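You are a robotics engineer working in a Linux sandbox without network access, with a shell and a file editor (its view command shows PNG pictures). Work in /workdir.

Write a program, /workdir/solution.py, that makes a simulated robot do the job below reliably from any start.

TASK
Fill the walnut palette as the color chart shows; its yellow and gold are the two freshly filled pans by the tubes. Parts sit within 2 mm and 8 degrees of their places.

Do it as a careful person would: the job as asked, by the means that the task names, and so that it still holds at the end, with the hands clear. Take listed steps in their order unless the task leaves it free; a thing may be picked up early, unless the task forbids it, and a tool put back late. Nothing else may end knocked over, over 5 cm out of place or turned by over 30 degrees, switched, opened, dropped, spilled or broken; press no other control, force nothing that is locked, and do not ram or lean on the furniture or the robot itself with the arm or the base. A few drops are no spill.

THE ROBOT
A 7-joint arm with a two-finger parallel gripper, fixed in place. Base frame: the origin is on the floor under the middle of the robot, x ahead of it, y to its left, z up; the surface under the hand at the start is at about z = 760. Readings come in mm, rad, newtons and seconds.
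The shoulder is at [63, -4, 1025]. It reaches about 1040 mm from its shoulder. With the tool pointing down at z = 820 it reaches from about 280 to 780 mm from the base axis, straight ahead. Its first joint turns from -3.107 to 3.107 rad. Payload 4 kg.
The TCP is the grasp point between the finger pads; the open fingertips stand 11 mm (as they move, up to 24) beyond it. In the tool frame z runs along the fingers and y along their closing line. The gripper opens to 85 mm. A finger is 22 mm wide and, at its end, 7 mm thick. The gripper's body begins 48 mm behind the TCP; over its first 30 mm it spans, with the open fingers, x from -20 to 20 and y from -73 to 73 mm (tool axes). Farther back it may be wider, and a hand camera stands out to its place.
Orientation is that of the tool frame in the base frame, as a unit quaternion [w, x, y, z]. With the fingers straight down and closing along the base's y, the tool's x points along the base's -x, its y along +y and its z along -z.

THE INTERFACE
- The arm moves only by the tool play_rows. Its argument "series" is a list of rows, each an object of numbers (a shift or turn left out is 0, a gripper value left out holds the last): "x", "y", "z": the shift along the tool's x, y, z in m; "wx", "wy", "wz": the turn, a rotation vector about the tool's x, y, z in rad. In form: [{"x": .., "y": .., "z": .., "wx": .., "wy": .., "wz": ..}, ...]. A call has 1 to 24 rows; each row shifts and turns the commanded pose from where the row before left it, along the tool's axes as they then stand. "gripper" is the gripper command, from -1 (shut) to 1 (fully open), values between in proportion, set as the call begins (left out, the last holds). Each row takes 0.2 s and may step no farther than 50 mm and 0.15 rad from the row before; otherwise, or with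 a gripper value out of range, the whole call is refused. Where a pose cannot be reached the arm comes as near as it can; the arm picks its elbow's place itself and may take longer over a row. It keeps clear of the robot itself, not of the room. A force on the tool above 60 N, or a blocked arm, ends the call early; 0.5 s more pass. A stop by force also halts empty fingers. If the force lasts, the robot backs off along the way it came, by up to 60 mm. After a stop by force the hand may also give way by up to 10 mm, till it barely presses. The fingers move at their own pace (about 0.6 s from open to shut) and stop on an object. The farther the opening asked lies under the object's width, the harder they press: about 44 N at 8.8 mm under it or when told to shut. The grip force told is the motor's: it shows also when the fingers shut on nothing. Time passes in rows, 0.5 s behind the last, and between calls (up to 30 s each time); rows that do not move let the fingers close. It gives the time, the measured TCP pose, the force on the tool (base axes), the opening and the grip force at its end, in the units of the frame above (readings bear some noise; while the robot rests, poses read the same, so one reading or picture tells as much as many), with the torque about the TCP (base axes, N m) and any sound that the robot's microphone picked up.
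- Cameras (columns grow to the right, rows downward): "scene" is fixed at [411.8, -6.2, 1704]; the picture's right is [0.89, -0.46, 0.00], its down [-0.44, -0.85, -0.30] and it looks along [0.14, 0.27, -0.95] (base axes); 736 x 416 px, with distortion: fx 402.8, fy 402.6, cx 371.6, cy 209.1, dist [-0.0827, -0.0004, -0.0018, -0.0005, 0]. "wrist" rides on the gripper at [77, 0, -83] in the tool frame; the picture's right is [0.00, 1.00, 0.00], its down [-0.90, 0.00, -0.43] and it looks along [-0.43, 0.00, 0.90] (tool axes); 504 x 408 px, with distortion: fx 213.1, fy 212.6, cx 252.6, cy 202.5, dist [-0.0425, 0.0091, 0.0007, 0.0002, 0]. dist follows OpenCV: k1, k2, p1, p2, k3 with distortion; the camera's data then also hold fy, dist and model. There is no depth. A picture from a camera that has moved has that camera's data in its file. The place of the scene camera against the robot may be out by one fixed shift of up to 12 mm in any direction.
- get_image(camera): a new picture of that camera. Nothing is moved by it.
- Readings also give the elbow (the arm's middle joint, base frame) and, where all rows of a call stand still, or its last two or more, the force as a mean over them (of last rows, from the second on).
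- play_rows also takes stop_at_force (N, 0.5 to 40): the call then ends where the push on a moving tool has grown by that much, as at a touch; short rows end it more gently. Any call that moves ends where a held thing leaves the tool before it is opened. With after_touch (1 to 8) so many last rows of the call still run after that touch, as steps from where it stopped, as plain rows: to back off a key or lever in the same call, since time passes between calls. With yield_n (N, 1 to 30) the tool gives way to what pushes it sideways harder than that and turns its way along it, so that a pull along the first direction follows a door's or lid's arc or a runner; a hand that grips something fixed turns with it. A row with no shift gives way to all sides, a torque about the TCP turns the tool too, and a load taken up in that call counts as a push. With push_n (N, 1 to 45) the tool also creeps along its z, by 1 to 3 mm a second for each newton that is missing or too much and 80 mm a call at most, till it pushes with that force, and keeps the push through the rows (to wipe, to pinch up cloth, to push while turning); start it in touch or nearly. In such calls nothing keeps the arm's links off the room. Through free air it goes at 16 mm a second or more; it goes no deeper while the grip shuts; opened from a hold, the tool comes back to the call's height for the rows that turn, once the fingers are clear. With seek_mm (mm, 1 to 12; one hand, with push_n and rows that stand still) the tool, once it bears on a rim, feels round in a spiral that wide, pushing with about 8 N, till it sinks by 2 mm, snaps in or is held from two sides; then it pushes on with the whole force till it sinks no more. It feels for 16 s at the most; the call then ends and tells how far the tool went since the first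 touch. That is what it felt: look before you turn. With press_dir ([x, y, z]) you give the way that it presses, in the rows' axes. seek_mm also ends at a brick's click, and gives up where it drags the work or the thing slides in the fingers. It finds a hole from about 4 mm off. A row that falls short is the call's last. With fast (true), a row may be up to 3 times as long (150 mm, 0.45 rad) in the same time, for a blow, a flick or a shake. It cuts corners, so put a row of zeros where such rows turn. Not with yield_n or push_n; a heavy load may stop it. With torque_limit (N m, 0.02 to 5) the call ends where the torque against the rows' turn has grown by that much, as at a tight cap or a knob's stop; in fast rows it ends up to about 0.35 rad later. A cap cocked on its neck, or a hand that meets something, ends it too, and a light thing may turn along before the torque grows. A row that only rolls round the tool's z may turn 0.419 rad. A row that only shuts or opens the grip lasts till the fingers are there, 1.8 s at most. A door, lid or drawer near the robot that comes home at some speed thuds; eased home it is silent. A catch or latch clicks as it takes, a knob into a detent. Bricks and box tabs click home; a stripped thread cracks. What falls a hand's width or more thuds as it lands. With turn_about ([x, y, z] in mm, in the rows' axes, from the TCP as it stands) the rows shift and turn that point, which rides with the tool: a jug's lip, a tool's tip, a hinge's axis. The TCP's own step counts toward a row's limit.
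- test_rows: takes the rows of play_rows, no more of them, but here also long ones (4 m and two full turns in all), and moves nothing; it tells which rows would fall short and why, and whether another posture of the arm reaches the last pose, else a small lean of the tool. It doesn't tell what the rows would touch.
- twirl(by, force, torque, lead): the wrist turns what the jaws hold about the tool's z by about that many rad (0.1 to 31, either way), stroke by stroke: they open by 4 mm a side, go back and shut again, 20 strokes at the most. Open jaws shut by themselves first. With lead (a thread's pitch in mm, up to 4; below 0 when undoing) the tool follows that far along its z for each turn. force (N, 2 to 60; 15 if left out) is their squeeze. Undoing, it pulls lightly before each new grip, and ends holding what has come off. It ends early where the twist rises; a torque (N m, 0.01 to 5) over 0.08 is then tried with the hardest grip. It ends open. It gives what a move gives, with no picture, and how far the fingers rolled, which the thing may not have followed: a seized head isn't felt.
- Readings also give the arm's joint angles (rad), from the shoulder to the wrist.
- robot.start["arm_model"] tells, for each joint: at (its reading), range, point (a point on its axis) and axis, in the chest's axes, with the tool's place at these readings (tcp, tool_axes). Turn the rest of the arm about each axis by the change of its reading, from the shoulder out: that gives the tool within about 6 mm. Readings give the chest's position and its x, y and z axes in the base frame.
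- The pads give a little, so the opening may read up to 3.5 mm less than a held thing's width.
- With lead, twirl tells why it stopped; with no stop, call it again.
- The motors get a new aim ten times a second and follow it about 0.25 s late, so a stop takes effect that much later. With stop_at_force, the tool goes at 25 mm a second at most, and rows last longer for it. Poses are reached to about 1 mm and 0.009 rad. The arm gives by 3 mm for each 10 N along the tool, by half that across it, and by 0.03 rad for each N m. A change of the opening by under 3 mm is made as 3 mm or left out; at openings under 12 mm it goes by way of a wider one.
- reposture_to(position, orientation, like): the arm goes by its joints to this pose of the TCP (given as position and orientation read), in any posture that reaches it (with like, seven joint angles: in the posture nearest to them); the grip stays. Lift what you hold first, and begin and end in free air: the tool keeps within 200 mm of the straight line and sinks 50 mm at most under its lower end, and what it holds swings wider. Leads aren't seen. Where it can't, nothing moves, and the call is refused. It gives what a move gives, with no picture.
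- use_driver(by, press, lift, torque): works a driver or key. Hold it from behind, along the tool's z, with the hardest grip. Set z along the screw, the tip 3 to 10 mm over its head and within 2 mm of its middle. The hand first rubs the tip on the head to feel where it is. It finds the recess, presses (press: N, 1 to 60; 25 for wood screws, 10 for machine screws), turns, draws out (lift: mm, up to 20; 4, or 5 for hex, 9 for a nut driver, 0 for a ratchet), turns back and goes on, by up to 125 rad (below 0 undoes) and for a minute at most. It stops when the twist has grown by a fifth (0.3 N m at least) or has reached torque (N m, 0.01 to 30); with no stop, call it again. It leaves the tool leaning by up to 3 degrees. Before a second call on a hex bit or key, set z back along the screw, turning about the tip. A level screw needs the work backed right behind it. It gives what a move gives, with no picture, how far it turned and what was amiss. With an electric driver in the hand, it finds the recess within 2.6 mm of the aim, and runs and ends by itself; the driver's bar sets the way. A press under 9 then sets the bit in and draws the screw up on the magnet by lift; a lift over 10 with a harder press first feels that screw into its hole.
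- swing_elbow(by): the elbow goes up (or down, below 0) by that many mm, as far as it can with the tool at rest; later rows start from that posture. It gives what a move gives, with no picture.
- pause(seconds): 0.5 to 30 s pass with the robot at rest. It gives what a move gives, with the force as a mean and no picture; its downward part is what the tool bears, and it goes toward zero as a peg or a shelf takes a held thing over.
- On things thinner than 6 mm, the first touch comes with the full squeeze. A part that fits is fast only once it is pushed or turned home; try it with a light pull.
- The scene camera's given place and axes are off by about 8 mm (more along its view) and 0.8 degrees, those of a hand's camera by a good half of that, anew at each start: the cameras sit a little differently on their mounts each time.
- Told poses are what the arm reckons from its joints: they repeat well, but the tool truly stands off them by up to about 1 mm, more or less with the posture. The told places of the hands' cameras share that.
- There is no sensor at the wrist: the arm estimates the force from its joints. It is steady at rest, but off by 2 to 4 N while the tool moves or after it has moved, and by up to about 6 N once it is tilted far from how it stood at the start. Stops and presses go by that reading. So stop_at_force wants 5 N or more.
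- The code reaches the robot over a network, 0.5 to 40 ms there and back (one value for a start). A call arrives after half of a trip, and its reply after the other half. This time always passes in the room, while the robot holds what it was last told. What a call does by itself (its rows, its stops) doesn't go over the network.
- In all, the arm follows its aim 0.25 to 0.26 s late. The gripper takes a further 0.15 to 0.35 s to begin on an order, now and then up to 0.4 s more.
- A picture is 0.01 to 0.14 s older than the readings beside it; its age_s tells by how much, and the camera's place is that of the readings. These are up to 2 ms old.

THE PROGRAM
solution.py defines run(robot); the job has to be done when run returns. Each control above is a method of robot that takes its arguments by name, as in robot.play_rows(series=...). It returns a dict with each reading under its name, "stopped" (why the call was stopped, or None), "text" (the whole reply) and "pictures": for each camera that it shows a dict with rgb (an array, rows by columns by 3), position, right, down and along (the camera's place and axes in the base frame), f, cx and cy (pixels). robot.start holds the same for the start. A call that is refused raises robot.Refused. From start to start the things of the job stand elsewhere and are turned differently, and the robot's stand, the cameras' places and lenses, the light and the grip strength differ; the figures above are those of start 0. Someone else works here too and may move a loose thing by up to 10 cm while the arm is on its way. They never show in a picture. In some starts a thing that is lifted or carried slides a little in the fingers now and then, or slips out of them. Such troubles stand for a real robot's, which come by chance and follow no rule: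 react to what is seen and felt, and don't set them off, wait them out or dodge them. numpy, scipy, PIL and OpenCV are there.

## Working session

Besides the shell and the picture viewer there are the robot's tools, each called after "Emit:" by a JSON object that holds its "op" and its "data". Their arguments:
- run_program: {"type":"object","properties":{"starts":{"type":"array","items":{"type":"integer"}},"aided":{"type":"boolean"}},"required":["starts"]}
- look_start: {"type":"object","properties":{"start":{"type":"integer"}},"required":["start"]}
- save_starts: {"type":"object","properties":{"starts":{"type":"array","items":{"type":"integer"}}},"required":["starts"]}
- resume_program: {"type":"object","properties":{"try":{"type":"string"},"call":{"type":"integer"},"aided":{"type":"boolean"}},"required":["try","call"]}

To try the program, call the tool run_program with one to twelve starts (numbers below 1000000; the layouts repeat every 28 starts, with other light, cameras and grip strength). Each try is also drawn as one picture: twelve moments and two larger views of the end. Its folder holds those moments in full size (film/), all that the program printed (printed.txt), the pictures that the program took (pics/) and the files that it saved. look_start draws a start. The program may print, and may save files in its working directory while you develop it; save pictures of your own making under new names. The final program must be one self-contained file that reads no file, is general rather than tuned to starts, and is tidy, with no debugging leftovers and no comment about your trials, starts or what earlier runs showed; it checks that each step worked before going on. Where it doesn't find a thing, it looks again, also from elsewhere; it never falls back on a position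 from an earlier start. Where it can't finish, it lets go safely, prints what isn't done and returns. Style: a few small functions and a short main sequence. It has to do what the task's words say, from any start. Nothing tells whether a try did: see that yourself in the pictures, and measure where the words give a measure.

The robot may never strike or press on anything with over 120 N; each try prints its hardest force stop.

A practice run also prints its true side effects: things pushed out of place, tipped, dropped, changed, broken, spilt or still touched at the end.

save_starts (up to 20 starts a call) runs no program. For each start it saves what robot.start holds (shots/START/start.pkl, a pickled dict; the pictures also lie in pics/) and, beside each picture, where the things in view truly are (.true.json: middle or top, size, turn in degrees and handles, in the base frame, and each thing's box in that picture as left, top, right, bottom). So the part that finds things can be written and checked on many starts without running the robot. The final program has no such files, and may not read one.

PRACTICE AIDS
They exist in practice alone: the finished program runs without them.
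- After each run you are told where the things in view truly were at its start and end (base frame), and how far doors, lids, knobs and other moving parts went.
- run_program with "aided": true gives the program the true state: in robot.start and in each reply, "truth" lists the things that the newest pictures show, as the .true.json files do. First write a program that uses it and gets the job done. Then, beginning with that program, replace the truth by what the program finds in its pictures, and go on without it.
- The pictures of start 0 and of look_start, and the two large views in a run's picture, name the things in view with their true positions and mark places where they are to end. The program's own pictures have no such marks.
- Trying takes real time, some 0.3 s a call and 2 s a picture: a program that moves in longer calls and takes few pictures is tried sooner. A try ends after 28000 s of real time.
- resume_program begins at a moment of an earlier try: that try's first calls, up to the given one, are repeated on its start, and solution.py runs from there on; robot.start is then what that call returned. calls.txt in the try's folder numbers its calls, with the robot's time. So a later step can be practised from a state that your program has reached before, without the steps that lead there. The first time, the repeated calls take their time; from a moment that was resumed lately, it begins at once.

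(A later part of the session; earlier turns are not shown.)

```bash
cd /workdir; cat dev/p4_job.py
```

```text
# ---------------------------------------------------------------- what is known of the desk

CARRY = 20.0                      # the fingertips travel this high above the palette
VIEW_OPENING, CLEARANCE = 58.0, 7.0
ATTEMPTS, IN_A_ROW = 16, 4        # moves that one part gets, in all and before it has to wait
SPARE_PLACES = ((-185.0, -30.0), (185.0, -30.0))
# How far a survey goes to the palette's sides and front, its height and the hand's turn.
SURVEYS = ((220, -85, 150, 0), (245, -165, 165, -0.3), (280, -120, 185, 0.3))


def alike(a, b):
    return a.name == b.name and apart(a.frame, b.frame) < 15


class Desk:
    """The palette's pose, the parts seated in it, the one held, and where the others were seen."""

    def __init__(self, arm, palette):
        self.arm = arm
        self.palette = palette
        self.filled = {}              # the frames of the seated parts, in the palette's frame
        self.hold = None
        self.handled = {}             # where the hand last had to do with a part
        self.sightings = []
        self.surveys = 0
        self.attempts = dict.fromkeys(JOB, 0)
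        self.failed_sightings, self.failed_grips = [], []
        self.inspected = True         # nothing was touched since the palette was last inspected

    @property
    def mat(self):
        return self.palette[2, 3] - PALETTE_SIZE[2]

    @property
    def to_do(self):
        return [name for name in JOB if name not in self.filled and self.attempts[name] < ATTEMPTS]

    def on_palette(self, points, margin=0):
        return beyond(apply(inverse(self.palette), points), PALETTE_SIZE) < margin

    def ground(self, view, pixel):
        """The height of what a pan that shows at this pixel stands on."""
        top = self.palette[2, 3] - RECESS_DEPTH / 2
        return top if self.on_palette(view.on_plane(pixel, top + HALF[2])[0]) else self.mat

    def carried(self, hand):
        """The hand at the height where it, and what it holds, pass over everything."""
        z = self.palette[2, 3] + CARRY
        if self.hold:
            part = PARTS[self.hold.shape]
            z += max(part.size[2] + part.grip[2] - 4, 0)
        return shifted(hand, (z - hand[2, 3]) * UP)

    def over(self, u, v, height, turn=0.0):
        """The hand that has the camera over this point of the palette's frame."""
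        yaw = heading(self.palette) + np.pi / 2 + turn
        return camera_over(apply(self.palette, (u, v, height)), yaw)

    def follow_palette(self, view, least=0.55):
        covered = {self.hold.name: None} if self.hold else {}
        palette, share = fit_palette(view, self.palette, self.filled | covered, 1.5, (2.9, 1.5, 1))
        debug("follow", palette[:2, 3].round(1), np.degrees(heading(palette)).round(2), round(share, 2))
        if share < least:
            raise Trouble("the palette is not where it was")
        self.palette = palette

    def check_palette(self):
        try:
            self.follow_palette(self.arm.look_from(self.over(0, 45, 170), FULL_OPENING), 0.75)
        except Trouble:
            self.palette = find_palette(self.arm, self.palette[2, 3], self.filled,
                                        near=self.palette[:3, 3])

    def loose_parts(self, view):
        """Sightings of parts, but for those that are known to be seated."""
        seats = [self.palette @ frame for frame in self.filled.values()]
        return [sighting for sighting in spot_parts(view, self.ground)
                if all(apart(sighting.frame, place) > 8 for place in seats)]

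    def survey(self):
        """Looks over the whole work area, each time from somewhat other places."""
        side, front, height, turn = SURVEYS[self.surveys % len(SURVEYS)]
        self.surveys += 1
        self.sightings = []
        for u, v in ((-side, front), (0, front), (side, front), (side, 35), (0, 35), (-side, 35),
                     (30 - side, 160), (0, 160), (side - 30, 160)):
            view = self.arm.look_from(self.over(u, v, height, turn), FULL_OPENING)
            self.sightings += self.loose_parts(view)
            if "brush" not in self.filled and v < 100:
                self.sightings += spot_brush(view, self.palette @ pose((u, v, -5)))
        if "brush" not in self.filled:
            view = self.arm.look_from(self.over(0, 10, 280, turn))
            self.sightings += spot_brush(view, shifted(self.palette, -5 * UP))

    def likeliest(self, name, sightings=None):
        """The best sighting of a part. Doubtful ones count only near where it was handled."""
        def doubt(sighting):
            fallen = sighting.name in FALLEN and sighting.name.pan == PARTS[name].size
            if sighting.name != name and not fallen:
                return np.inf
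            total = sighting.doubt + sum(alike(sighting, other) for other in self.failed_sightings)
            away = apart(sighting.frame, self.handled.get(name, sighting.frame))
            if sighting.doubt < MOST_DOUBT:
                return total + away / 400
            return total + away / 40 if name in self.handled and away < 200 else np.inf

        best = min(self.sightings if sightings is None else sightings, key=doubt, default=None)
        return best if best is not None and doubt(best) < np.inf else None

    def forget(self, sighting):
        self.sightings = [other for other in self.sightings if not alike(sighting, other)]

    def note(self, name, frame):
        """Remembers where the hand has left a part."""
        self.handled[name] = frame
        self.sightings = [Sighting(name, frame, 0.0)] + [
            other for other in self.sightings if other.name != name and other.name not in FALLEN]


def viewing_yaw(frame, name):
    """A yaw along the part's x with little twist of the wrist. The brush shows best from its tip."""
    outward = azimuth(frame[:3, 3])
    if name == "brush" and abs(wrap(heading(frame) - outward)) < 2.2:
        return heading(frame)
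    return outward if name == "dish" else row_yaw(frame)


def sight(desk, name):
    """Goes to look straight down on a part; returns that view and its sighting there."""
    surveys = desk.surveys
    for _ in range(8):
        while desk.likeliest(name) is None and desk.surveys < surveys + 2:
            desk.check_palette()
            desk.survey()
        guess = desk.likeliest(name)
        if guess is None:
            break
        desk.forget(guess)
        above = apply(guess.frame, (PARTS[name].grip[0], 0, 0))
        above[2] = desk.palette[2, 3] + 130
        view = desk.arm.look_from(camera_over(above, viewing_yaw(guess.frame, name))
                                  @ pose((25, 0, 0)), VIEW_OPENING)
        sighting = guess if name == "brush" else desk.likeliest(name, desk.loose_parts(view))
        debug("sight", name, sighting and (sighting.name, round(sighting.doubt, 1), (sighting.frame[:2, 3] - guess.frame[:2, 3]).round()))
        if sighting is not None:
            if apart(sighting.frame, guess.frame) < 25:
                return view, sighting
            desk.sightings.append(sighting._replace(doubt=0.0))
    raise Lost("it is not to be seen")


def levelled(desk, shape, frame):
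    """A frame that is nearly level is made so, and put on the mat or desk if it is near them."""
    size = PARTS[shape].size
    rise = 2.0 if desk.on_palette(frame[:3, 3]) else 0.55 * MAT_THICKNESS
    if tilt(frame) > (0.3 if shape in FALLEN else rise / max(size)):
        return frame
    x, y, z = frame[:3, 3]
    for ground in (desk.mat, desk.mat - MAT_THICKNESS):
        if abs(ground + size[2] - z) < 2:
            z = ground + size[2]
    return pose((x, y, z), heading(frame) * UP)


def wall_gap(desk, frame, aside=0):
    """How far from the palette the brush is gripped, or a point beside that."""
    spot = apply(frame, (PARTS["brush"].grip[0], aside, 0))
    return beyond(apply(inverse(desk.palette), spot), PALETTE_SIZE)


def hemmed_in(desk, name, frame):
    """Whether this is the brush, on the mat and too near the palette for a finger to go between."""
    return (name == "brush" and abs(frame[2, 3] - desk.mat - BRUSH[2]) < 3
            and 2 < wall_gap(desk, frame) < 21)


def locate(desk, name):
    """Measures a part from above, from where the hand stands over it and, if need be, from aside.

    Returns the view from above, the shape as which the part lies, and its frame.
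    """
    above, sighting = sight(desk, name)
    views, shape, guess = [above], sighting.name, sighting.frame
    if name == "brush":
        inward = np.sign(apply(inverse(above.hand), desk.palette[:3, 3])[1])
        side = -inward if 0 < wall_gap(desk, guess) < 30 else inward
        views.append(desk.arm.look_from(above.hand @ pose((0, 70 * side, 0))))
    over = hand_pose(apply(guess, PARTS[name].grip), viewing_yaw(guess, name))
    views.append(desk.arm.look_from(desk.carried(over)))
    frame, share = measure(views, shape, level_guesses(shape, guess))
    if share < 0.93 and name != "brush":
        views += [desk.arm.look_from(above.hand @ pose((0, side, 0))) for side in (-50, 50)]
        frame, share = measure(views, shape, [frame] + slanting_guesses(shape, guess))
    if share < (0.35 if hemmed_in(desk, name, frame) else 0.75) or frame[2, 3] < desk.mat:
        desk.failed_sightings.append(sighting)
        raise Trouble("its outline is not clear")
    frame = levelled(desk, shape, frame)
    return above, shape, paint_toward_x(views, name, shape, frame) if shape in FALLEN else frame


# ---------------------------------------------------------------- gripping

# frame is the part's frame, turned so that the fingers close along its y: in the base
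# frame for a Grip, in the hand's for a Hold. A square grip lets the part go into its
# place, or a fallen pan be tipped over, as it is held.
Grip = namedtuple("Grip", "shape hand frame turn width square cost")
Hold = namedtuple("Hold", "name shape frame turn width")

FINGERS_DOWN = pose(turn=(np.pi, 0, 0))
MOST_TWIST = 2.9
TIPPING, HEAD_START = 0.96, 0.42  # the hand's lean as it tips a pan, and as it takes one face down


def clutter(desk, view, shape, frame, points):
    """How surely another thing stands at each of these points near a part."""
    part = PARTS[shape]
    local = apply(inverse(frame), points)
    found = 1.0 * (desk.on_palette(points) & (points[..., 2] < desk.palette[2, 3] - 3))
    if shape != "brush":
        def white_at(places):
            return np.median(whiteness(view.sample(view.pixels(apply(frame, places)))))

        rim = part.outline.points - part.outline.normals * (shape not in POCKETS)
        white = max(white_at(rim), 1.8 * white_at(circle((0, 0), 45, 60).points))
        tops = np.concatenate([points[..., :2], np.full_like(points[..., 2:], frame[2, 3])], -1)
        colors = view.sample(view.pixels(tops))
        others = np.clip((whiteness(colors) / white - 0.7) / 0.15, 0, 1)
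        others += 0.3 * brownness(colors) * ~desk.on_palette(points, 5)
        own = (np.linalg.norm(local[..., :2], axis=-1) - DISH[0] / 2 if shape == "dish"
               else beyond(local, part.size))
        found += others * (own > 2)
        brush = desk.likeliest("brush")
        if brush is not None and "brush" not in desk.filled:
            found += beyond(apply(inverse(brush.frame), points), (BRUSH[0], 22)) < 0
    return found


def finger_room(width):
    """Points of the hand's frame that the fingertips need free, with a margin."""
    across = width / 2 + np.arange(0.5, CLEARANCE / 2 + FINGER_THICKNESS + 2)
    along = np.arange(-FINGER_WIDTH / 2 - 1.5, FINGER_WIDTH / 2 + 2)
    x, y = np.meshgrid(along, np.r_[-across, across])
    return np.stack([x, y, 0 * x], -1)


def seating_turn(name):
    """A pan or the dish goes in with the camera toward the palette's middle."""
    return np.pi * (PARTS[name].seat[0, 3] > -10)


def roomy_shifts(desk, name):
    """The shifts of the fingers on a pan that keep them clear of the pans seated beside it."""
    x, y = PARTS[name].seat[:2, 3]
    beside = [pocket for other, pocket in POCKETS.items()
              if other in desk.filled and pocket.centre[1] == y]
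    gaps = {shift: min([3.0] + [abs(pocket.centre[0] - x - shift * np.cos(seating_turn(name)))
                                - (pocket.size[0] + FINGER_WIDTH) / 2 for pocket in beside])
            for shift in (0, -2, 2, -4, 4)}
    return [shift for shift, gap in gaps.items() if gap > max(gaps.values()) - 0.5]


def gripping_hand(shape, frame, turn, shift, pitch):
    """The hand for a grip so turned and shifted; it follows the part's tilt across the fingers."""
    turned = frame @ pose(PARTS[shape].grip) @ pose(turn=turn * UP)
    tips = apply(turned, (shift, 0, 0))
    roll = np.clip(np.arcsin(turned[2, 1]), -0.4, 0.4)
    yaw = wrap(np.arctan2(-turned[0, 1], turned[1, 1]) - azimuth(tips))
    yaw = azimuth(tips) + np.clip(yaw, -MOST_TWIST, MOST_TWIST)
    return within_reach(pose(tips, yaw * UP) @ pose(turn=(roll, pitch, 0)) @ FINGERS_DOWN)


def grips(desk, view, shape, frame):
    """The ways to grip a part, each with what speaks against it."""
    steps, shifts = {"brush": (2, (0, -16, 16)), "dish": (16, (0,))}.get(
        shape, (4, (0, -2, 2, -4, 4, -7, 7)))
    for turn in np.arange(steps) * 2 * np.pi / steps:
        crosswise = steps == 4 and abs(np.sin(turn)) > 0.5
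        turned, width = frame @ pose(turn=turn * UP), PARTS[shape].size[0 if crosswise else 1]
        for shift in shifts:
            if shape in FALLEN:
                square = ((turn, shift) == (0, 4) and tilt(frame) < 0.3
                          and not desk.on_palette(frame[:3, 3], 10))
                hand = gripping_hand(shape, frame, turn, shift,
                                     HEAD_START * (square and shape.posture == "face"))
            else:
                hand = gripping_hand(shape, frame, turn, shift, 0)
                level = max(tilt(hand), tilt(frame)) < np.radians(12 if shape == "brush" else 2.5)
                roomy = shape not in POCKETS or shift in roomy_shifts(desk, shape)
                square = level and roomy and not crosswise
            blocked = clutter(desk, view, shape, frame, apply(hand, finger_room(width))).sum()
            as_seen = hand[:3, 0] @ view.hand[:3, 0] > -0.5  # then the camera's errors cancel
            cost = (blocked + 12 * (not square) + 3 * (not as_seen) + 150 * turned[2, 1] ** 2
                    + abs(shift) + 2 * twist(hand)
                    + 100 * (twist(hand) > 2.6 and shape not in FALLEN))
            yield Grip(shape, hand, turned, turn, width, square, cost)


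def choose_grip(desk, view, shape, frame):
    """The best grip, shunning those that are like the ones that failed."""
    def cost(grip):
        likes = [max(1 - apart(grip.hand, hand) / 16, 0) for hand in desk.failed_grips
                 if abs(grip.hand[:3, 1] @ hand[:3, 1]) > 0.95]
        return grip.cost + 20 * sum(likes)

    grip = min(grips(desk, view, shape, frame), key=cost)
    debug("grip", shape, round(grip.turn, 1), apply(inverse(grip.frame), grip.hand[:3, 3]).round(1), grip.square, round(grip.cost), round(np.degrees(tilt(grip.hand))))
    return grip


def way_out(desk, view, shape, frame):
    """A short level step that takes a loose pan off whatever stands right beside it."""
    if shape not in POCKETS or desk.on_palette(frame[:3, 3]):
        return np.zeros(3)
    around = rectangle((0, 0), np.add(PARTS[shape].size, 7), 2)
    push = -clutter(desk, view, shape, frame, apply(frame, around.points)) @ around.normals
    push = frame[:3, :3] @ push * (1, 1, 0)
    return 3 * push / max(np.linalg.norm(push), 2)


def holding(arm, width):
    return width - 4 < arm.opening < width + 3


def pick(desk, name, grip, step_aside):
    """Grips a part where it lies, draws it aside and lifts it."""
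    arm = desk.arm
    depth = -PARTS[grip.shape].grip[2] + FINGER_WIDTH / 2 * np.sin(tilt(grip.hand))
    arm.move(desk.carried(grip.hand @ pose(-(depth + 9) * UP)), opening=grip.width + CLEARANCE)
    arm.move(grip.hand @ pose(-(depth + 9) * UP), step=10)
    arm.move(grip.hand @ pose(-(depth + 3.5) * UP), step=4)
    desk.note(name, grip.frame @ pose(turn=-grip.turn * UP))
    desk.inspected = False
    short = arm.feel(grip.hand)
    if short > 2.5:
        debug("touched", short)
        raise Trouble("the fingers met something on their way down")
    if short > 0.8:
        arm.move(arm.hand @ pose(-0.8 * UP))
    arm.set_opening(max(grip.width - 10, 0))
    held = inverse(arm.hand) @ grip.frame
    debug("held", held[:3, 3].round(1), round(arm.opening, 1))
    if not holding(arm, grip.width):
        raise Trouble("the fingers did not close on it")
    desk.hold = Hold(name, grip.shape, shifted(held, (0, -held[1, 3], 0)), grip.turn, grip.width)
    if np.linalg.norm(step_aside) > 1:
        debug("aside", step_aside.round(1))
        arm.move(shifted(arm.hand, step_aside + 0.5 * UP), step=1)
    arm.move(desk.carried(arm.hand), step=12)


def roll_away(desk, frame):
    """Rolls the brush off the palette's wall under the shut fingers, which go twice as far."""
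    arm, gap = desk.arm, wall_gap(desk, frame)
    away = frame[:3, 1] * (1, 1, 0) * np.sign(wall_gap(desk, frame, 1) - gap)
    tips = apply(frame, (PARTS["brush"].grip[0], 0, -3)) + (FINGER_WIDTH / 2 + 2 - gap) * away
    hand = hand_pose(tips, row_yaw(slid(frame, (0, 0, np.pi / 2))))
    rolled = min(gap - 2.5, 10) * away
    arm.move(desk.carried(hand), opening=4)
    arm.move(shifted(hand, 15 * UP), step=10)
    desk.note("brush", shifted(frame, rolled))
    desk.inspected = False
    if arm.feel(hand) > 6.5:
        raise Trouble("the fingers met something on their way down")
    debug("roll", round(gap, 1), round(arm.hand[2, 3] - hand[2, 3], 1), np.round(arm.reading["wrist_force"]))
    pressed = shifted(arm.hand, -2 * UP)
    end = shifted(pressed, 2 * rolled)
    arm.play(arm.rows_to(pressed, 1) + arm.rows_to(end, 2) + arm.rows_to(desk.carried(end), 5),
             stop_at_force=20)
    arm.move(desk.carried(arm.hand), step=5)


def let_go(desk):
    """Eases the fingers open and lifts them clear."""
    arm, hold = desk.arm, desk.hold
    if hold:
        part = arm.hand @ hold.frame @ pose(turn=-hold.turn * UP)
        place = np.minimum(part[:3, 3], (np.inf, np.inf, desk.palette[2, 3]))
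        desk.note(hold.name, pose(place, heading(part) * UP))
    desk.hold, opening = None, arm.opening
    for wider in (3.2, CLEARANCE):
        arm.set_opening(min(opening + wider, FULL_OPENING))
    arm.move(desk.carried(arm.hand), step=10, exact=False)


# ---------------------------------------------------------------- putting down

def spare_place(desk, lean):
    """The middle of the roomiest patch of bare mat at the nearer end of the palette."""
    for u, v in sorted(SPARE_PLACES, key=lambda place: apart(
            desk.palette @ pose((*place, 0)), desk.arm.hand)):
        upright = desk.over(u, v + 20, 132)
        tips = np.maximum(upright[:3, 3], desk.carried(upright)[:3, 3])
        desk.arm.move(hand_pose(tips, heading(upright), lean), step=20, exact=False)
        middle = desk.palette @ pose((u, v, -10))
        grid = np.arange(-70.0, 71)
        rgb, seen = desk.arm.look().top_view(middle, grid, grid)
        rgb = cv2.GaussianBlur(rgb, (0, 0), 1)
        plain = np.ptp(rgb, axis=-1) < 0.3 * rgb.max(axis=-1)
        step = cv2.morphologyEx(whiteness(rgb), cv2.MORPH_GRADIENT, np.ones((5, 5)))
        bare = np.pad(seen & plain & (step < 0.3 * whiteness(rgb)), 1)
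        room = cv2.distanceTransform(np.uint8(bare), cv2.DIST_L2, 5)[1:-1, 1:-1]
        row, column = np.unravel_index(room.argmax(), room.shape)
        debug("spare", room.max(), u + grid[column], v + grid[row])
        if room.max() > 25:
            break
    if desk.hold.name == "brush":  # it takes the mat's whole depth
        row = len(grid) // 2
    return np.r_[apply(middle, (grid[column], grid[row], 0))[:2], desk.mat]


def tipping_hand(place, yaw):
    """The hand leant far over, camera up, as near to this yaw as leaves the arm room."""
    def merit(turn):
        wrist = apply(hands[turn], (0, 0, -WRIST))
        return min(np.linalg.norm(wrist - SHOULDER), 360) - 10 * abs(turn)

    hands = {turn: hand_pose(place, yaw + turn) @ pose(turn=(0, TIPPING, 0))
             for turn in np.radians(np.arange(-90, 91, 15))}
    return hands[max(hands, key=merit)]


def set_down(desk, tip=False):
    """Lays the held part on a bare patch of the mat, level or tipped over, to be gripped anew."""
    arm, hold, size = desk.arm, desk.hold, PARTS[desk.hold.shape].size
    yaw = heading(desk.palette) + np.pi / 2
    lean = turn_between((hand_pose((0, 0, 0), yaw) @ hold.frame)[:3, 2], UP)
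    lean *= 0 if tip else min(1, 0.3 / (np.linalg.norm(lean) + 1e-9))
    place = spare_place(desk, lean)
    hand = tipping_hand(place, yaw) if tip else hand_pose(place, yaw, lean)
    corners = np.array([(x, y, -1) for x in (-0.5, 0.5) for y in (-0.5, 0.5)]) * size
    if hold.width != size[1]:
        corners = corners[:, (1, 0, 2)]
    hand = shifted(hand, (desk.mat - 1 - apply(hand @ hold.frame, corners)[:, 2].min()) * UP)
    arm.move(desk.carried(hand), shifted(hand, 10 * UP), step=15)
    arm.feel(hand)
    debug("down", arm.hand[:3, 3].round(1), np.round(arm.reading["joint angles"], 1))
    let_go(desk)


def seating_hand(desk):
    """The hand that has the held part in its place."""
    hold = desk.hold
    turn = hold.turn if hold.name == "brush" else seating_turn(hold.name)
    return desk.palette @ PARTS[hold.name].seat @ pose(turn=turn * UP) @ inverse(hold.frame)


def insert(desk):
    """Lowers the held part till it, or the fingers, nearly bear on the palette."""
    arm = desk.arm
    for _ in range(2):
        arm.move(desk.carried(seating_hand(desk)), step=15 if desk.hold.name in WET else 35)
        view = arm.look()
        desk.follow_palette(view)
        debug_drift(view, desk.hold)
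        home = seating_hand(desk)
        for height in (12, 7.5):
            arm.move(shifted(home, height * UP), step=5)
        lowest = home[2, 3] - FINGER_WIDTH / 2 * np.sin(tilt(home))
        goal = shifted(home, max(desk.palette[2, 3] - lowest, 0.9) * UP)
        short = arm.feel(goal)
        debug("insert", desk.hold.name, (goal[:3, 3] - arm.hand[:3, 3]).round(1), round(arm.hand[2, 3] - home[2, 3], 1), np.round(arm.reading["wrist_force"]))
        if short < 1.5:
            return
        arm.move(desk.carried(goal), step=8)
    raise Trouble("it does not go into its place")


def in_place(desk, name, frame):
    """Whether a part with this frame lies in its place."""
    off = inverse(desk.palette @ PARTS[name].seat) @ frame
    turn = {"dish": 0, "brush": wrap(heading(off))}.get(name, wrap(heading(off), np.pi))
    return (abs(off[:3, 3]) < 2).all() and max(abs(turn), tilt(off)) < np.radians(7)


def seen_seated(desk, view, name):
    """Whether the view shows a part in its place; if so, it is put down as filled."""
    frame, misses = fit_part([view], name, desk.palette @ PARTS[name].seat,
                             (2, 2, 1e-3, 1e-4, 1e-4, 0.05), (3, 1.5, 1.5 * PARTS[name].sharp))
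    debug("seated", name, (inverse(desk.palette @ PARTS[name].seat) @ frame)[:3, 3].round(1), round(agreement(misses, 1), 2), len(misses))
    if agreement(misses, 1) < 0.8 or not in_place(desk, name, frame):
        return False
    desk.filled[name] = inverse(desk.palette) @ frame
    return True


# ---------------------------------------------------------------- the job

def next_part(desk):
    """First what lies about on the palette, last the wet pans, which a jolt would upset.

    Of the rest, half pans come first, beginning with those on the spare places. The others
    follow in the chart's order, so that no whole pan has to go between two others.
    """
    def rank(name):
        sighting, spare = desk.likeliest(name), np.inf
        if sighting is not None and PARTS[name].size == HALF:
            spare = min(apart(sighting.frame, desk.palette @ pose((*place, 0)))
                        for place in SPARE_PLACES)
        astray = sighting is not None and desk.on_palette(sighting.frame[:3, 3])
        near_home = astray and apart(sighting.frame, desk.palette @ PARTS[name].seat) < 3
        return not astray, near_home, name in WET, desk.attempts[name] // IN_A_ROW, spare

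    return min(desk.to_do, key=rank)


def attempt(desk, name):
    """Moves a part once: into its place if it can be gripped squarely, else onto the mat."""
    view, shape, frame = locate(desk, name)
    if shape == name and in_place(desk, name, frame):
        desk.filled[name] = PARTS[name].seat
        return
    if hemmed_in(desk, name, frame):
        roll_away(desk, frame)
        return
    grip = choose_grip(desk, view, shape, frame)
    desk.failed_grips.append(grip.hand)
    pick(desk, name, grip, way_out(desk, view, shape, frame))
    desk.failed_grips.pop()
    if shape != name or not grip.square:
        set_down(desk, tip=grip.square)
        return
    insert(desk)
    let_go(desk)
    desk.note(name, desk.palette @ PARTS[name].seat)
    view = desk.arm.look_from(desk.carried(desk.arm.hand), FULL_OPENING)
    desk.follow_palette(view)
    if not seen_seated(desk, view, name):
        raise Trouble("it is not seen in its place")


def free_hand(desk):
    """Puts down what the hand still holds, and lifts it clear."""
    arm = desk.arm
    arm.play([{"x": 0.0}] * 2)
    if desk.hold and holding(arm, desk.hold.width):
        arm.move(desk.carried(arm.hand), step=12, exact=False)
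        set_down(desk)
    else:
        let_go(desk)


def inspect(desk):
    """Looks along the palette and strikes off the parts that are not seen in their places."""
    desk.check_palette()
    unchecked = list(desk.filled)
    for u in (-110, -45, 20, 85):
        view = desk.arm.look_from(desk.over(u, 50, 130), FULL_OPENING)
        desk.follow_palette(view, 0)
        unchecked = [name for name in unchecked
                     if abs(u - PARTS[name].seat[0, 3]) > 66 or not seen_seated(desk, view, name)]
    for name in unchecked:
        del desk.filled[name]
        desk.note(name, desk.palette @ PARTS[name].seat)
    desk.inspected = True


def recover(desk):
    """Frees the hand, also if the part slips on the way, and sees what the mishap has done."""
    try:
        free_hand(desk)
    except Trouble:
        free_hand(desk)
    inspect(desk)
```

```bash
cd /workdir; cat dev/p1_base.py dev/p5_main.py
```

```text
"""Fill the walnut watercolor palette as its color chart shows.

Lengths are in mm, poses are 4 x 4 matrices. A hand pose has the tool's axes
and its origin between the tips of the nearly shut fingers.
"""
from collections import namedtuple

import cv2
import numpy as np
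from scipy.ndimage import gaussian_filter1d
from scipy.optimize import least_squares
from scipy.spatial.transform import Rotation

UP = np.array([0.0, 0.0, 1.0])

# The robot.
TIP = 23.7                        # fingertips beyond the TCP
WRIST = 333.0                     # wrist centre behind the fingertips
SHOULDER = np.array([60.0, 0.0, 1025.0])
WRIST_RANGE = (262.0, 726.0)      # usable distances from shoulder to wrist centre
FULL_OPENING = 85.0
FINGER_WIDTH, FINGER_THICKNESS = 22.0, 7.0

# The desk and the palette. The palette's frame lies in the middle of its top,
# x to the chart's right and y to the chart's top.
NOMINAL_DESK = 760.0
MAT_THICKNESS = 6.0
PALETTE_SIZE = (245.2, 111.0, 16.0)
RECESS_DEPTH, BEVEL, POCKET_PLAY, PITCH = 5.0, 1.0, 1.2, 22.0
WELL_CENTRE, WELL_RADIUS = (93.5, 18.0), 19.7
GROOVE_CENTRE, GROOVE_SIZE = (-16.0, -40.8), (172.4, 10.6)

# The parts. A part's frame lies in the middle of its top, with the axes that
# the palette has once the part is in its place.
HALF, WHOLE, RIM = (16.0, 19.0, 10.0), (19.0, 30.0, 10.0), 1.2
DISH, DISH_TAPER = (42.0, 42.0, 17.0), 3.0
BRUSH = (168.0, 9.0, 9.0)
HANDLE_END, FERRULE_END = 39.0, 60.5

# The chart, row by row from the left.
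Pocket = namedtuple("Pocket", "centre size")
POCKETS = {
    name: Pocket((x + PITCH * k, y), size)
    for names, x, y, size in (
        ("yellow gold scarlet rose violet cobalt olive slate", -101.0, 38.0, HALF),
        ("lemon orange crimson prussian turquoise emerald chestnut black", -101.0, -2.2, WHOLE),
        ("buff mint", 83.8, -29.8, HALF))
    for k, name in enumerate(names.split())}

WET = ("yellow", "gold")

# The paints' colors, as a share of the white of the pan's rim.
PAINTS = {
    "yellow": (1.01, 0.56, 0.06), "gold": (0.21, 0.10, 0.09), "scarlet": (0.88, 0.20, 0.19),
    "rose": (0.97, 0.54, 0.75), "violet": (0.45, 0.23, 0.62), "cobalt": (0.24, 0.49, 0.87),
    "olive": (0.56, 0.69, 0.22), "slate": (0.59, 0.63, 0.68), "lemon": (1.06, 0.99, 0.21),
    "orange": (1.02, 0.55, 0.23), "crimson": (0.79, 0.17, 0.22), "prussian": (0.20, 0.30, 0.70),
    "turquoise": (0.22, 0.71, 0.72), "emerald": (0.25, 0.56, 0.30), "chestnut": (0.63, 0.35, 0.23),
    "black": (0.18, 0.18, 0.19), "buff": (0.98, 0.90, 0.70), "mint": (0.44, 0.89, 0.81),
    "empty": (0.24, 0.23, 0.23)}


class Trouble(Exception):
    """A step did not work out."""


class Lost(Trouble):
    """A thing is not found."""


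# ---------------------------------------------------------------- geometry

def pose(position=(0, 0, 0), turn=(0, 0, 0)):
    result = np.eye(4)
    result[:3, :3] = Rotation.from_rotvec(turn).as_matrix()
    result[:3, 3] = position
    return result


def shifted(frame, by):
    return pose(by) @ frame


def apply(frame, points):
    return np.asarray(points, float) @ frame[:3, :3].T + frame[:3, 3]


def inverse(frame):
    return np.linalg.inv(frame)


def apart(a, b):
    """The level distance between two poses."""
    return np.linalg.norm(a[:2, 3] - b[:2, 3])


def turn_of(frame):
    return Rotation.from_matrix(frame[:3, :3]).as_rotvec()


def heading(frame):
    return np.arctan2(frame[1, 0], frame[0, 0])


def tilt(frame):
    return np.arccos(min(abs(frame[2, 2]), 1))


def wrap(angle, period=2 * np.pi):
    return (angle + period / 2) % period - period / 2


def unit(vectors):
    return vectors / np.maximum(np.linalg.norm(vectors, axis=-1, keepdims=True), 1e-9)


def turn_between(a, b):
    return unit(np.cross(a, b)) * np.arccos(np.clip(a @ b, -1, 1))


def azimuth(position):
    return np.arctan2(position[1] - SHOULDER[1], position[0] - SHOULDER[0])


def hand_pose(position, yaw, lean=(0, 0, 0)):
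    """Fingers down but for the lean, with the camera's side toward yaw."""
    return pose(position, lean) @ pose(turn=yaw * UP) @ pose(turn=(np.pi, 0, 0))


def yaw_and_lean(hand):
    """The yaw is counted so that the last joint stays inside its range."""
    lean = turn_between(-UP, hand[:3, 2])
    outward = azimuth(hand[:3, 3])
    return outward + wrap(heading(pose(turn=-lean) @ hand) - outward), lean


def twist(hand):
    """How far the last joint stands from the middle of its range."""
    return abs(yaw_and_lean(hand)[0] - azimuth(hand[:3, 3]))


def within_reach(hand):
    """The hand pose, leant about the fingertips just enough to be reached."""
    for _ in range(20):
        wrist = apply(hand, (0, 0, -WRIST)) - SHOULDER
        span = np.linalg.norm(wrist)
        excess = span - np.clip(span, *WRIST_RANGE)
        if abs(excess) < 0.1:
            break
        tips = hand[:3, 3]
        hand = pose(tips, unit(np.cross(wrist, UP)) * excess / WRIST) @ shifted(hand, -tips)
    return hand


def path(start, goal, step):
    """Reachable hand poses along the straight line, one for each row."""
    (yaw0, lean0), (yaw1, lean1) = yaw_and_lean(start), yaw_and_lean(goal)
    shift = goal[:3, 3] - start[:3, 3]
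    turn = abs(yaw1 - yaw0) + np.linalg.norm(lean1 - lean0)
    count = int(max(np.linalg.norm(shift) / step, turn / 0.12)) + 1
    return [within_reach(hand_pose(start[:3, 3] + k * shift, yaw0 + k * (yaw1 - yaw0),
                                   lean0 + k * (lean1 - lean0)))
            for k in np.arange(1, count + 1) / count]


# ---------------------------------------------------------------- camera

NOMINAL_MOUNT = (pose((77.0, 0.0, -82.3 - TIP), (0, np.radians(-25.5), 0))
                 @ pose(turn=np.pi / 2 * UP))


def told_camera(picture):
    axes = np.transpose([picture["right"], picture["down"], picture["along"]])
    return pose(picture["position"], Rotation.from_matrix(axes).as_rotvec())


class View:
    """A picture; one of the wrist camera comes with the arm that took it."""

    def __init__(self, picture, arm=None):
        self.rgb = picture["rgb"].astype(np.float32)
        self.focal = np.array([picture["f"], picture["fy"]])
        self.centre = np.array([picture["cx"], picture["cy"]])
        self.dist = np.array(picture["dist"], float)
        if arm:
            self.hand, self.camera, self.opening = arm.hand, arm.hand @ arm.mount, arm.opening
        else:
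            self.hand, self.camera, self.opening = None, told_camera(picture), None

    def pixels(self, points, camera=None):
        local = apply(inverse(self.camera if camera is None else camera), points)
        flat = np.clip(local[..., :2] / np.maximum(local[..., 2:], 1.0), -2, 2)
        x, y = flat[..., 0], flat[..., 1]
        k1, k2, p1, p2, k3 = self.dist
        r2 = x * x + y * y
        gain = 1 + r2 * (k1 + r2 * (k2 + r2 * k3))
        bent = np.stack([x * gain + 2 * p1 * x * y + p2 * (r2 + 2 * x * x),
                         y * gain + 2 * p2 * x * y + p1 * (r2 + 2 * y * y)], -1)
        return bent * self.focal + self.centre

    def on_plane(self, pixels, z):
        flat = ((np.asarray(pixels, float) - self.centre) / self.focal).reshape(-1, 1, 2)
        flat = cv2.undistortPoints(flat, np.eye(3), self.dist).reshape(-1, 2)
        rays = np.c_[flat, np.ones(len(flat))] @ self.camera[:3, :3].T
        eye = self.camera[:3, 3]
        return eye + rays * (z - eye[2]) / np.minimum(rays[:, 2:], -1e-3)

    def shows(self, pixels):
        """Which pixels lie in the picture and clear of the gripper."""
        height, width = self.rgb.shape[:2]
        inside = np.all((pixels > 1) & (pixels < (width - 2, height - 2)), axis=-1)
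        if self.opening is None:
            return inside
        x, y = np.moveaxis((pixels - self.centre) / self.focal, -1, 0)
        between = (abs(x) < self.opening / 250 - 0.04) & (y < 0.55)
        return inside & ((y < 0.04 + self.opening / 1100) | between)

    def sample(self, pixels, image=None):
        grid = pixels.reshape(len(pixels), -1, 2).astype(np.float32)
        image = self.rgb if image is None else image
        values = cv2.remap(image, grid, None, cv2.INTER_CUBIC, borderMode=cv2.BORDER_REPLICATE)
        return values.reshape(pixels.shape[:-1] + image.shape[2:])

    def top_view(self, frame, xs, ys):
        """The colors on a grid in the frame's plane, and which of them are seen."""
        x, y = np.meshgrid(xs, ys)
        pixels = self.pixels(apply(frame, np.stack([x, y, 0 * x], -1)))
        return self.sample(pixels), self.shows(pixels)


# ---------------------------------------------------------------- arm

class Arm:
    """Moves the hand and takes its pictures."""

    def __init__(self, robot):
        self.robot = robot
        self.reading = robot.start
        self.aim = self.hand
        self.mount = inverse(self.hand) @ told_camera(robot.start["pictures"]["wrist"])

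    @property
    def hand(self):
        w, x, y, z = self.reading["orientation"]
        turn = Rotation.from_quat([x, y, z, w]).as_rotvec()
        return pose(self.reading["position"], turn) @ pose(TIP * UP)

    @property
    def opening(self):
        return self.reading["gripper_width"]

    def look(self):
        return View(self.robot.get_image(camera="wrist")["pictures"]["wrist"], self)

    def look_from_above(self):
        return View(self.robot.get_image(camera="scene")["pictures"]["scene"])

    def rows_to(self, goal, step):
        rows = []
        for hand in path(self.aim, goal, step):
            change = pose(TIP * UP) @ inverse(self.aim) @ hand @ pose(-TIP * UP)
            parts = int(max(np.linalg.norm(change[:3, 3]) / 49,
                            np.linalg.norm(turn_of(change)) / 0.149)) + 1
            row = np.r_[change[:3, 3] / 1000, turn_of(change)] / parts
            rows += [dict(zip(("x", "y", "z", "wx", "wy", "wz"), map(float, row)))] * parts
            self.aim = (self.aim @ np.linalg.matrix_power(
                pose(-TIP * UP) @ pose(row[:3] * 1000, row[3:]) @ pose(TIP * UP), parts))
        return rows

    def play(self, rows, **options):
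        """Plays the rows and tells whether they ran out. The next rows mend what is missed."""
        for first in range(0, len(rows), 24):
            self.reading = self.robot.play_rows(series=rows[first:first + 24], **options)
            if self.reading["stopped"]:
                break
        stopped, miss = self.reading["stopped"], inverse(self.aim) @ self.hand
        self.aim[:3, 3] = self.hand[:3, 3]
        if (stopped and "stop_at_force" not in options) or np.linalg.norm(turn_of(miss)) > 0.02:
            self.aim = self.hand
        return not stopped and np.linalg.norm(miss[:3, 3]) < 6

    def move(self, *goals, opening=None, step=40, exact=True):
        rows = [row for goal in goals for row in self.rows_to(goal, step)]
        options = {} if opening is None else {"gripper": 2 * opening / FULL_OPENING - 1}
        if not self.play(rows + [{"x": 0.0}], **options) and (exact or self.reading["stopped"]):
            raise Trouble(f"a move fell short ({self.reading['stopped'] or 'out of reach'})")

    def look_from(self, hand, opening=None):
        self.move(hand, opening=opening, exact=False)
        return self.look()

    def feel(self, goal, forces=(5, 9), step=1.5):
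        """Moves slowly till it touches, heeding a light touch only if a firmer one confirms it.

        Tells how far above the goal the hand has stopped.
        """
        for force in forces:
            self.play(self.rows_to(goal, step), stop_at_force=force)
            short = self.hand[2, 3] - goal[2, 3]
            if short < 0.8:
                break
        return short

    def set_opening(self, opening):
        self.play([{"x": 0.0}] * 2, gripper=2 * opening / FULL_OPENING - 1)

    def take_posture(self):
        """Brings the elbow up and the last joint to the middle of its range."""
        outward = azimuth(self.aim[:3, 3])
        tips = SHOULDER + 400 * np.array([np.cos(outward), np.sin(outward), 0])
        goal = hand_pose(tips, outward)
        x, y, z, w = Rotation.from_rotvec(turn_of(goal)).as_quat()
        try:
            self.reading = self.robot.reposture_to(
                position=list(tips + TIP * UP), orientation=[w, x, y, z],
                like=[outward, 0.3, 0.0, 1.5, 0.0, 1.35, 0.0])
        except self.robot.Refused:
            self.reading = self.robot.swing_elbow(by=300)
        self.aim = self.hand


def camera_over(position, yaw):
    """The upright hand pose that puts the camera at this position."""
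    return hand_pose(position, yaw) @ pose(-NOMINAL_MOUNT[:3, 3])




def prepare(arm):
    """Finds the palette and fits the camera's place to it, anew if the views disagree."""
    arm.take_posture()
    z = NOMINAL_DESK + MAT_THICKNESS + PALETTE_SIZE[2]
    for _ in range(3):
        try:
            return Desk(arm, calibrate(arm, find_palette(arm, z, {})))
        except Trouble as trouble:
            print(f"palette: {trouble}")
    raise Lost("the palette's place is not known")


def work(desk):
    """Moves one part after another, till an inspection leaves nothing to do."""
    desk.survey()
    while desk.to_do:
        name = next_part(desk)
        desk.attempts[name] += 1
        try:
            attempt(desk, name)
        except Lost as trouble:
            print(f"{name}: {trouble}")
            desk.attempts[name] += IN_A_ROW
        except Trouble as trouble:
            print(f"{name}: {trouble}")
            debug("TROUBLE", name, trouble)
            recover(desk)
        if not desk.to_do and not desk.inspected:
            inspect(desk)


def withdraw(arm, desk):
    """Lays down what is still held and raises the open hand."""
    try:
        if desk and desk.hold:
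            free_hand(desk)
        arm.move(shifted(arm.hand, 60 * UP), exact=False)
        arm.move(shifted(arm.hand, 60 * UP), opening=FULL_OPENING, exact=False)
    except (Trouble, arm.robot.Refused) as trouble:
        print(f"The hand is not clear: {trouble}")


def run(robot):
    arm, desk = Arm(robot), None
    try:
        desk = prepare(arm)
        work(desk)
    except (Trouble, robot.Refused) as trouble:
        print(f"Stopped: {trouble}")
    withdraw(arm, desk)
    missing = [name for name in JOB if not desk or name not in desk.filled]
    print(f"Not done: {', '.join(missing)}" if missing else "The palette is filled.")
```

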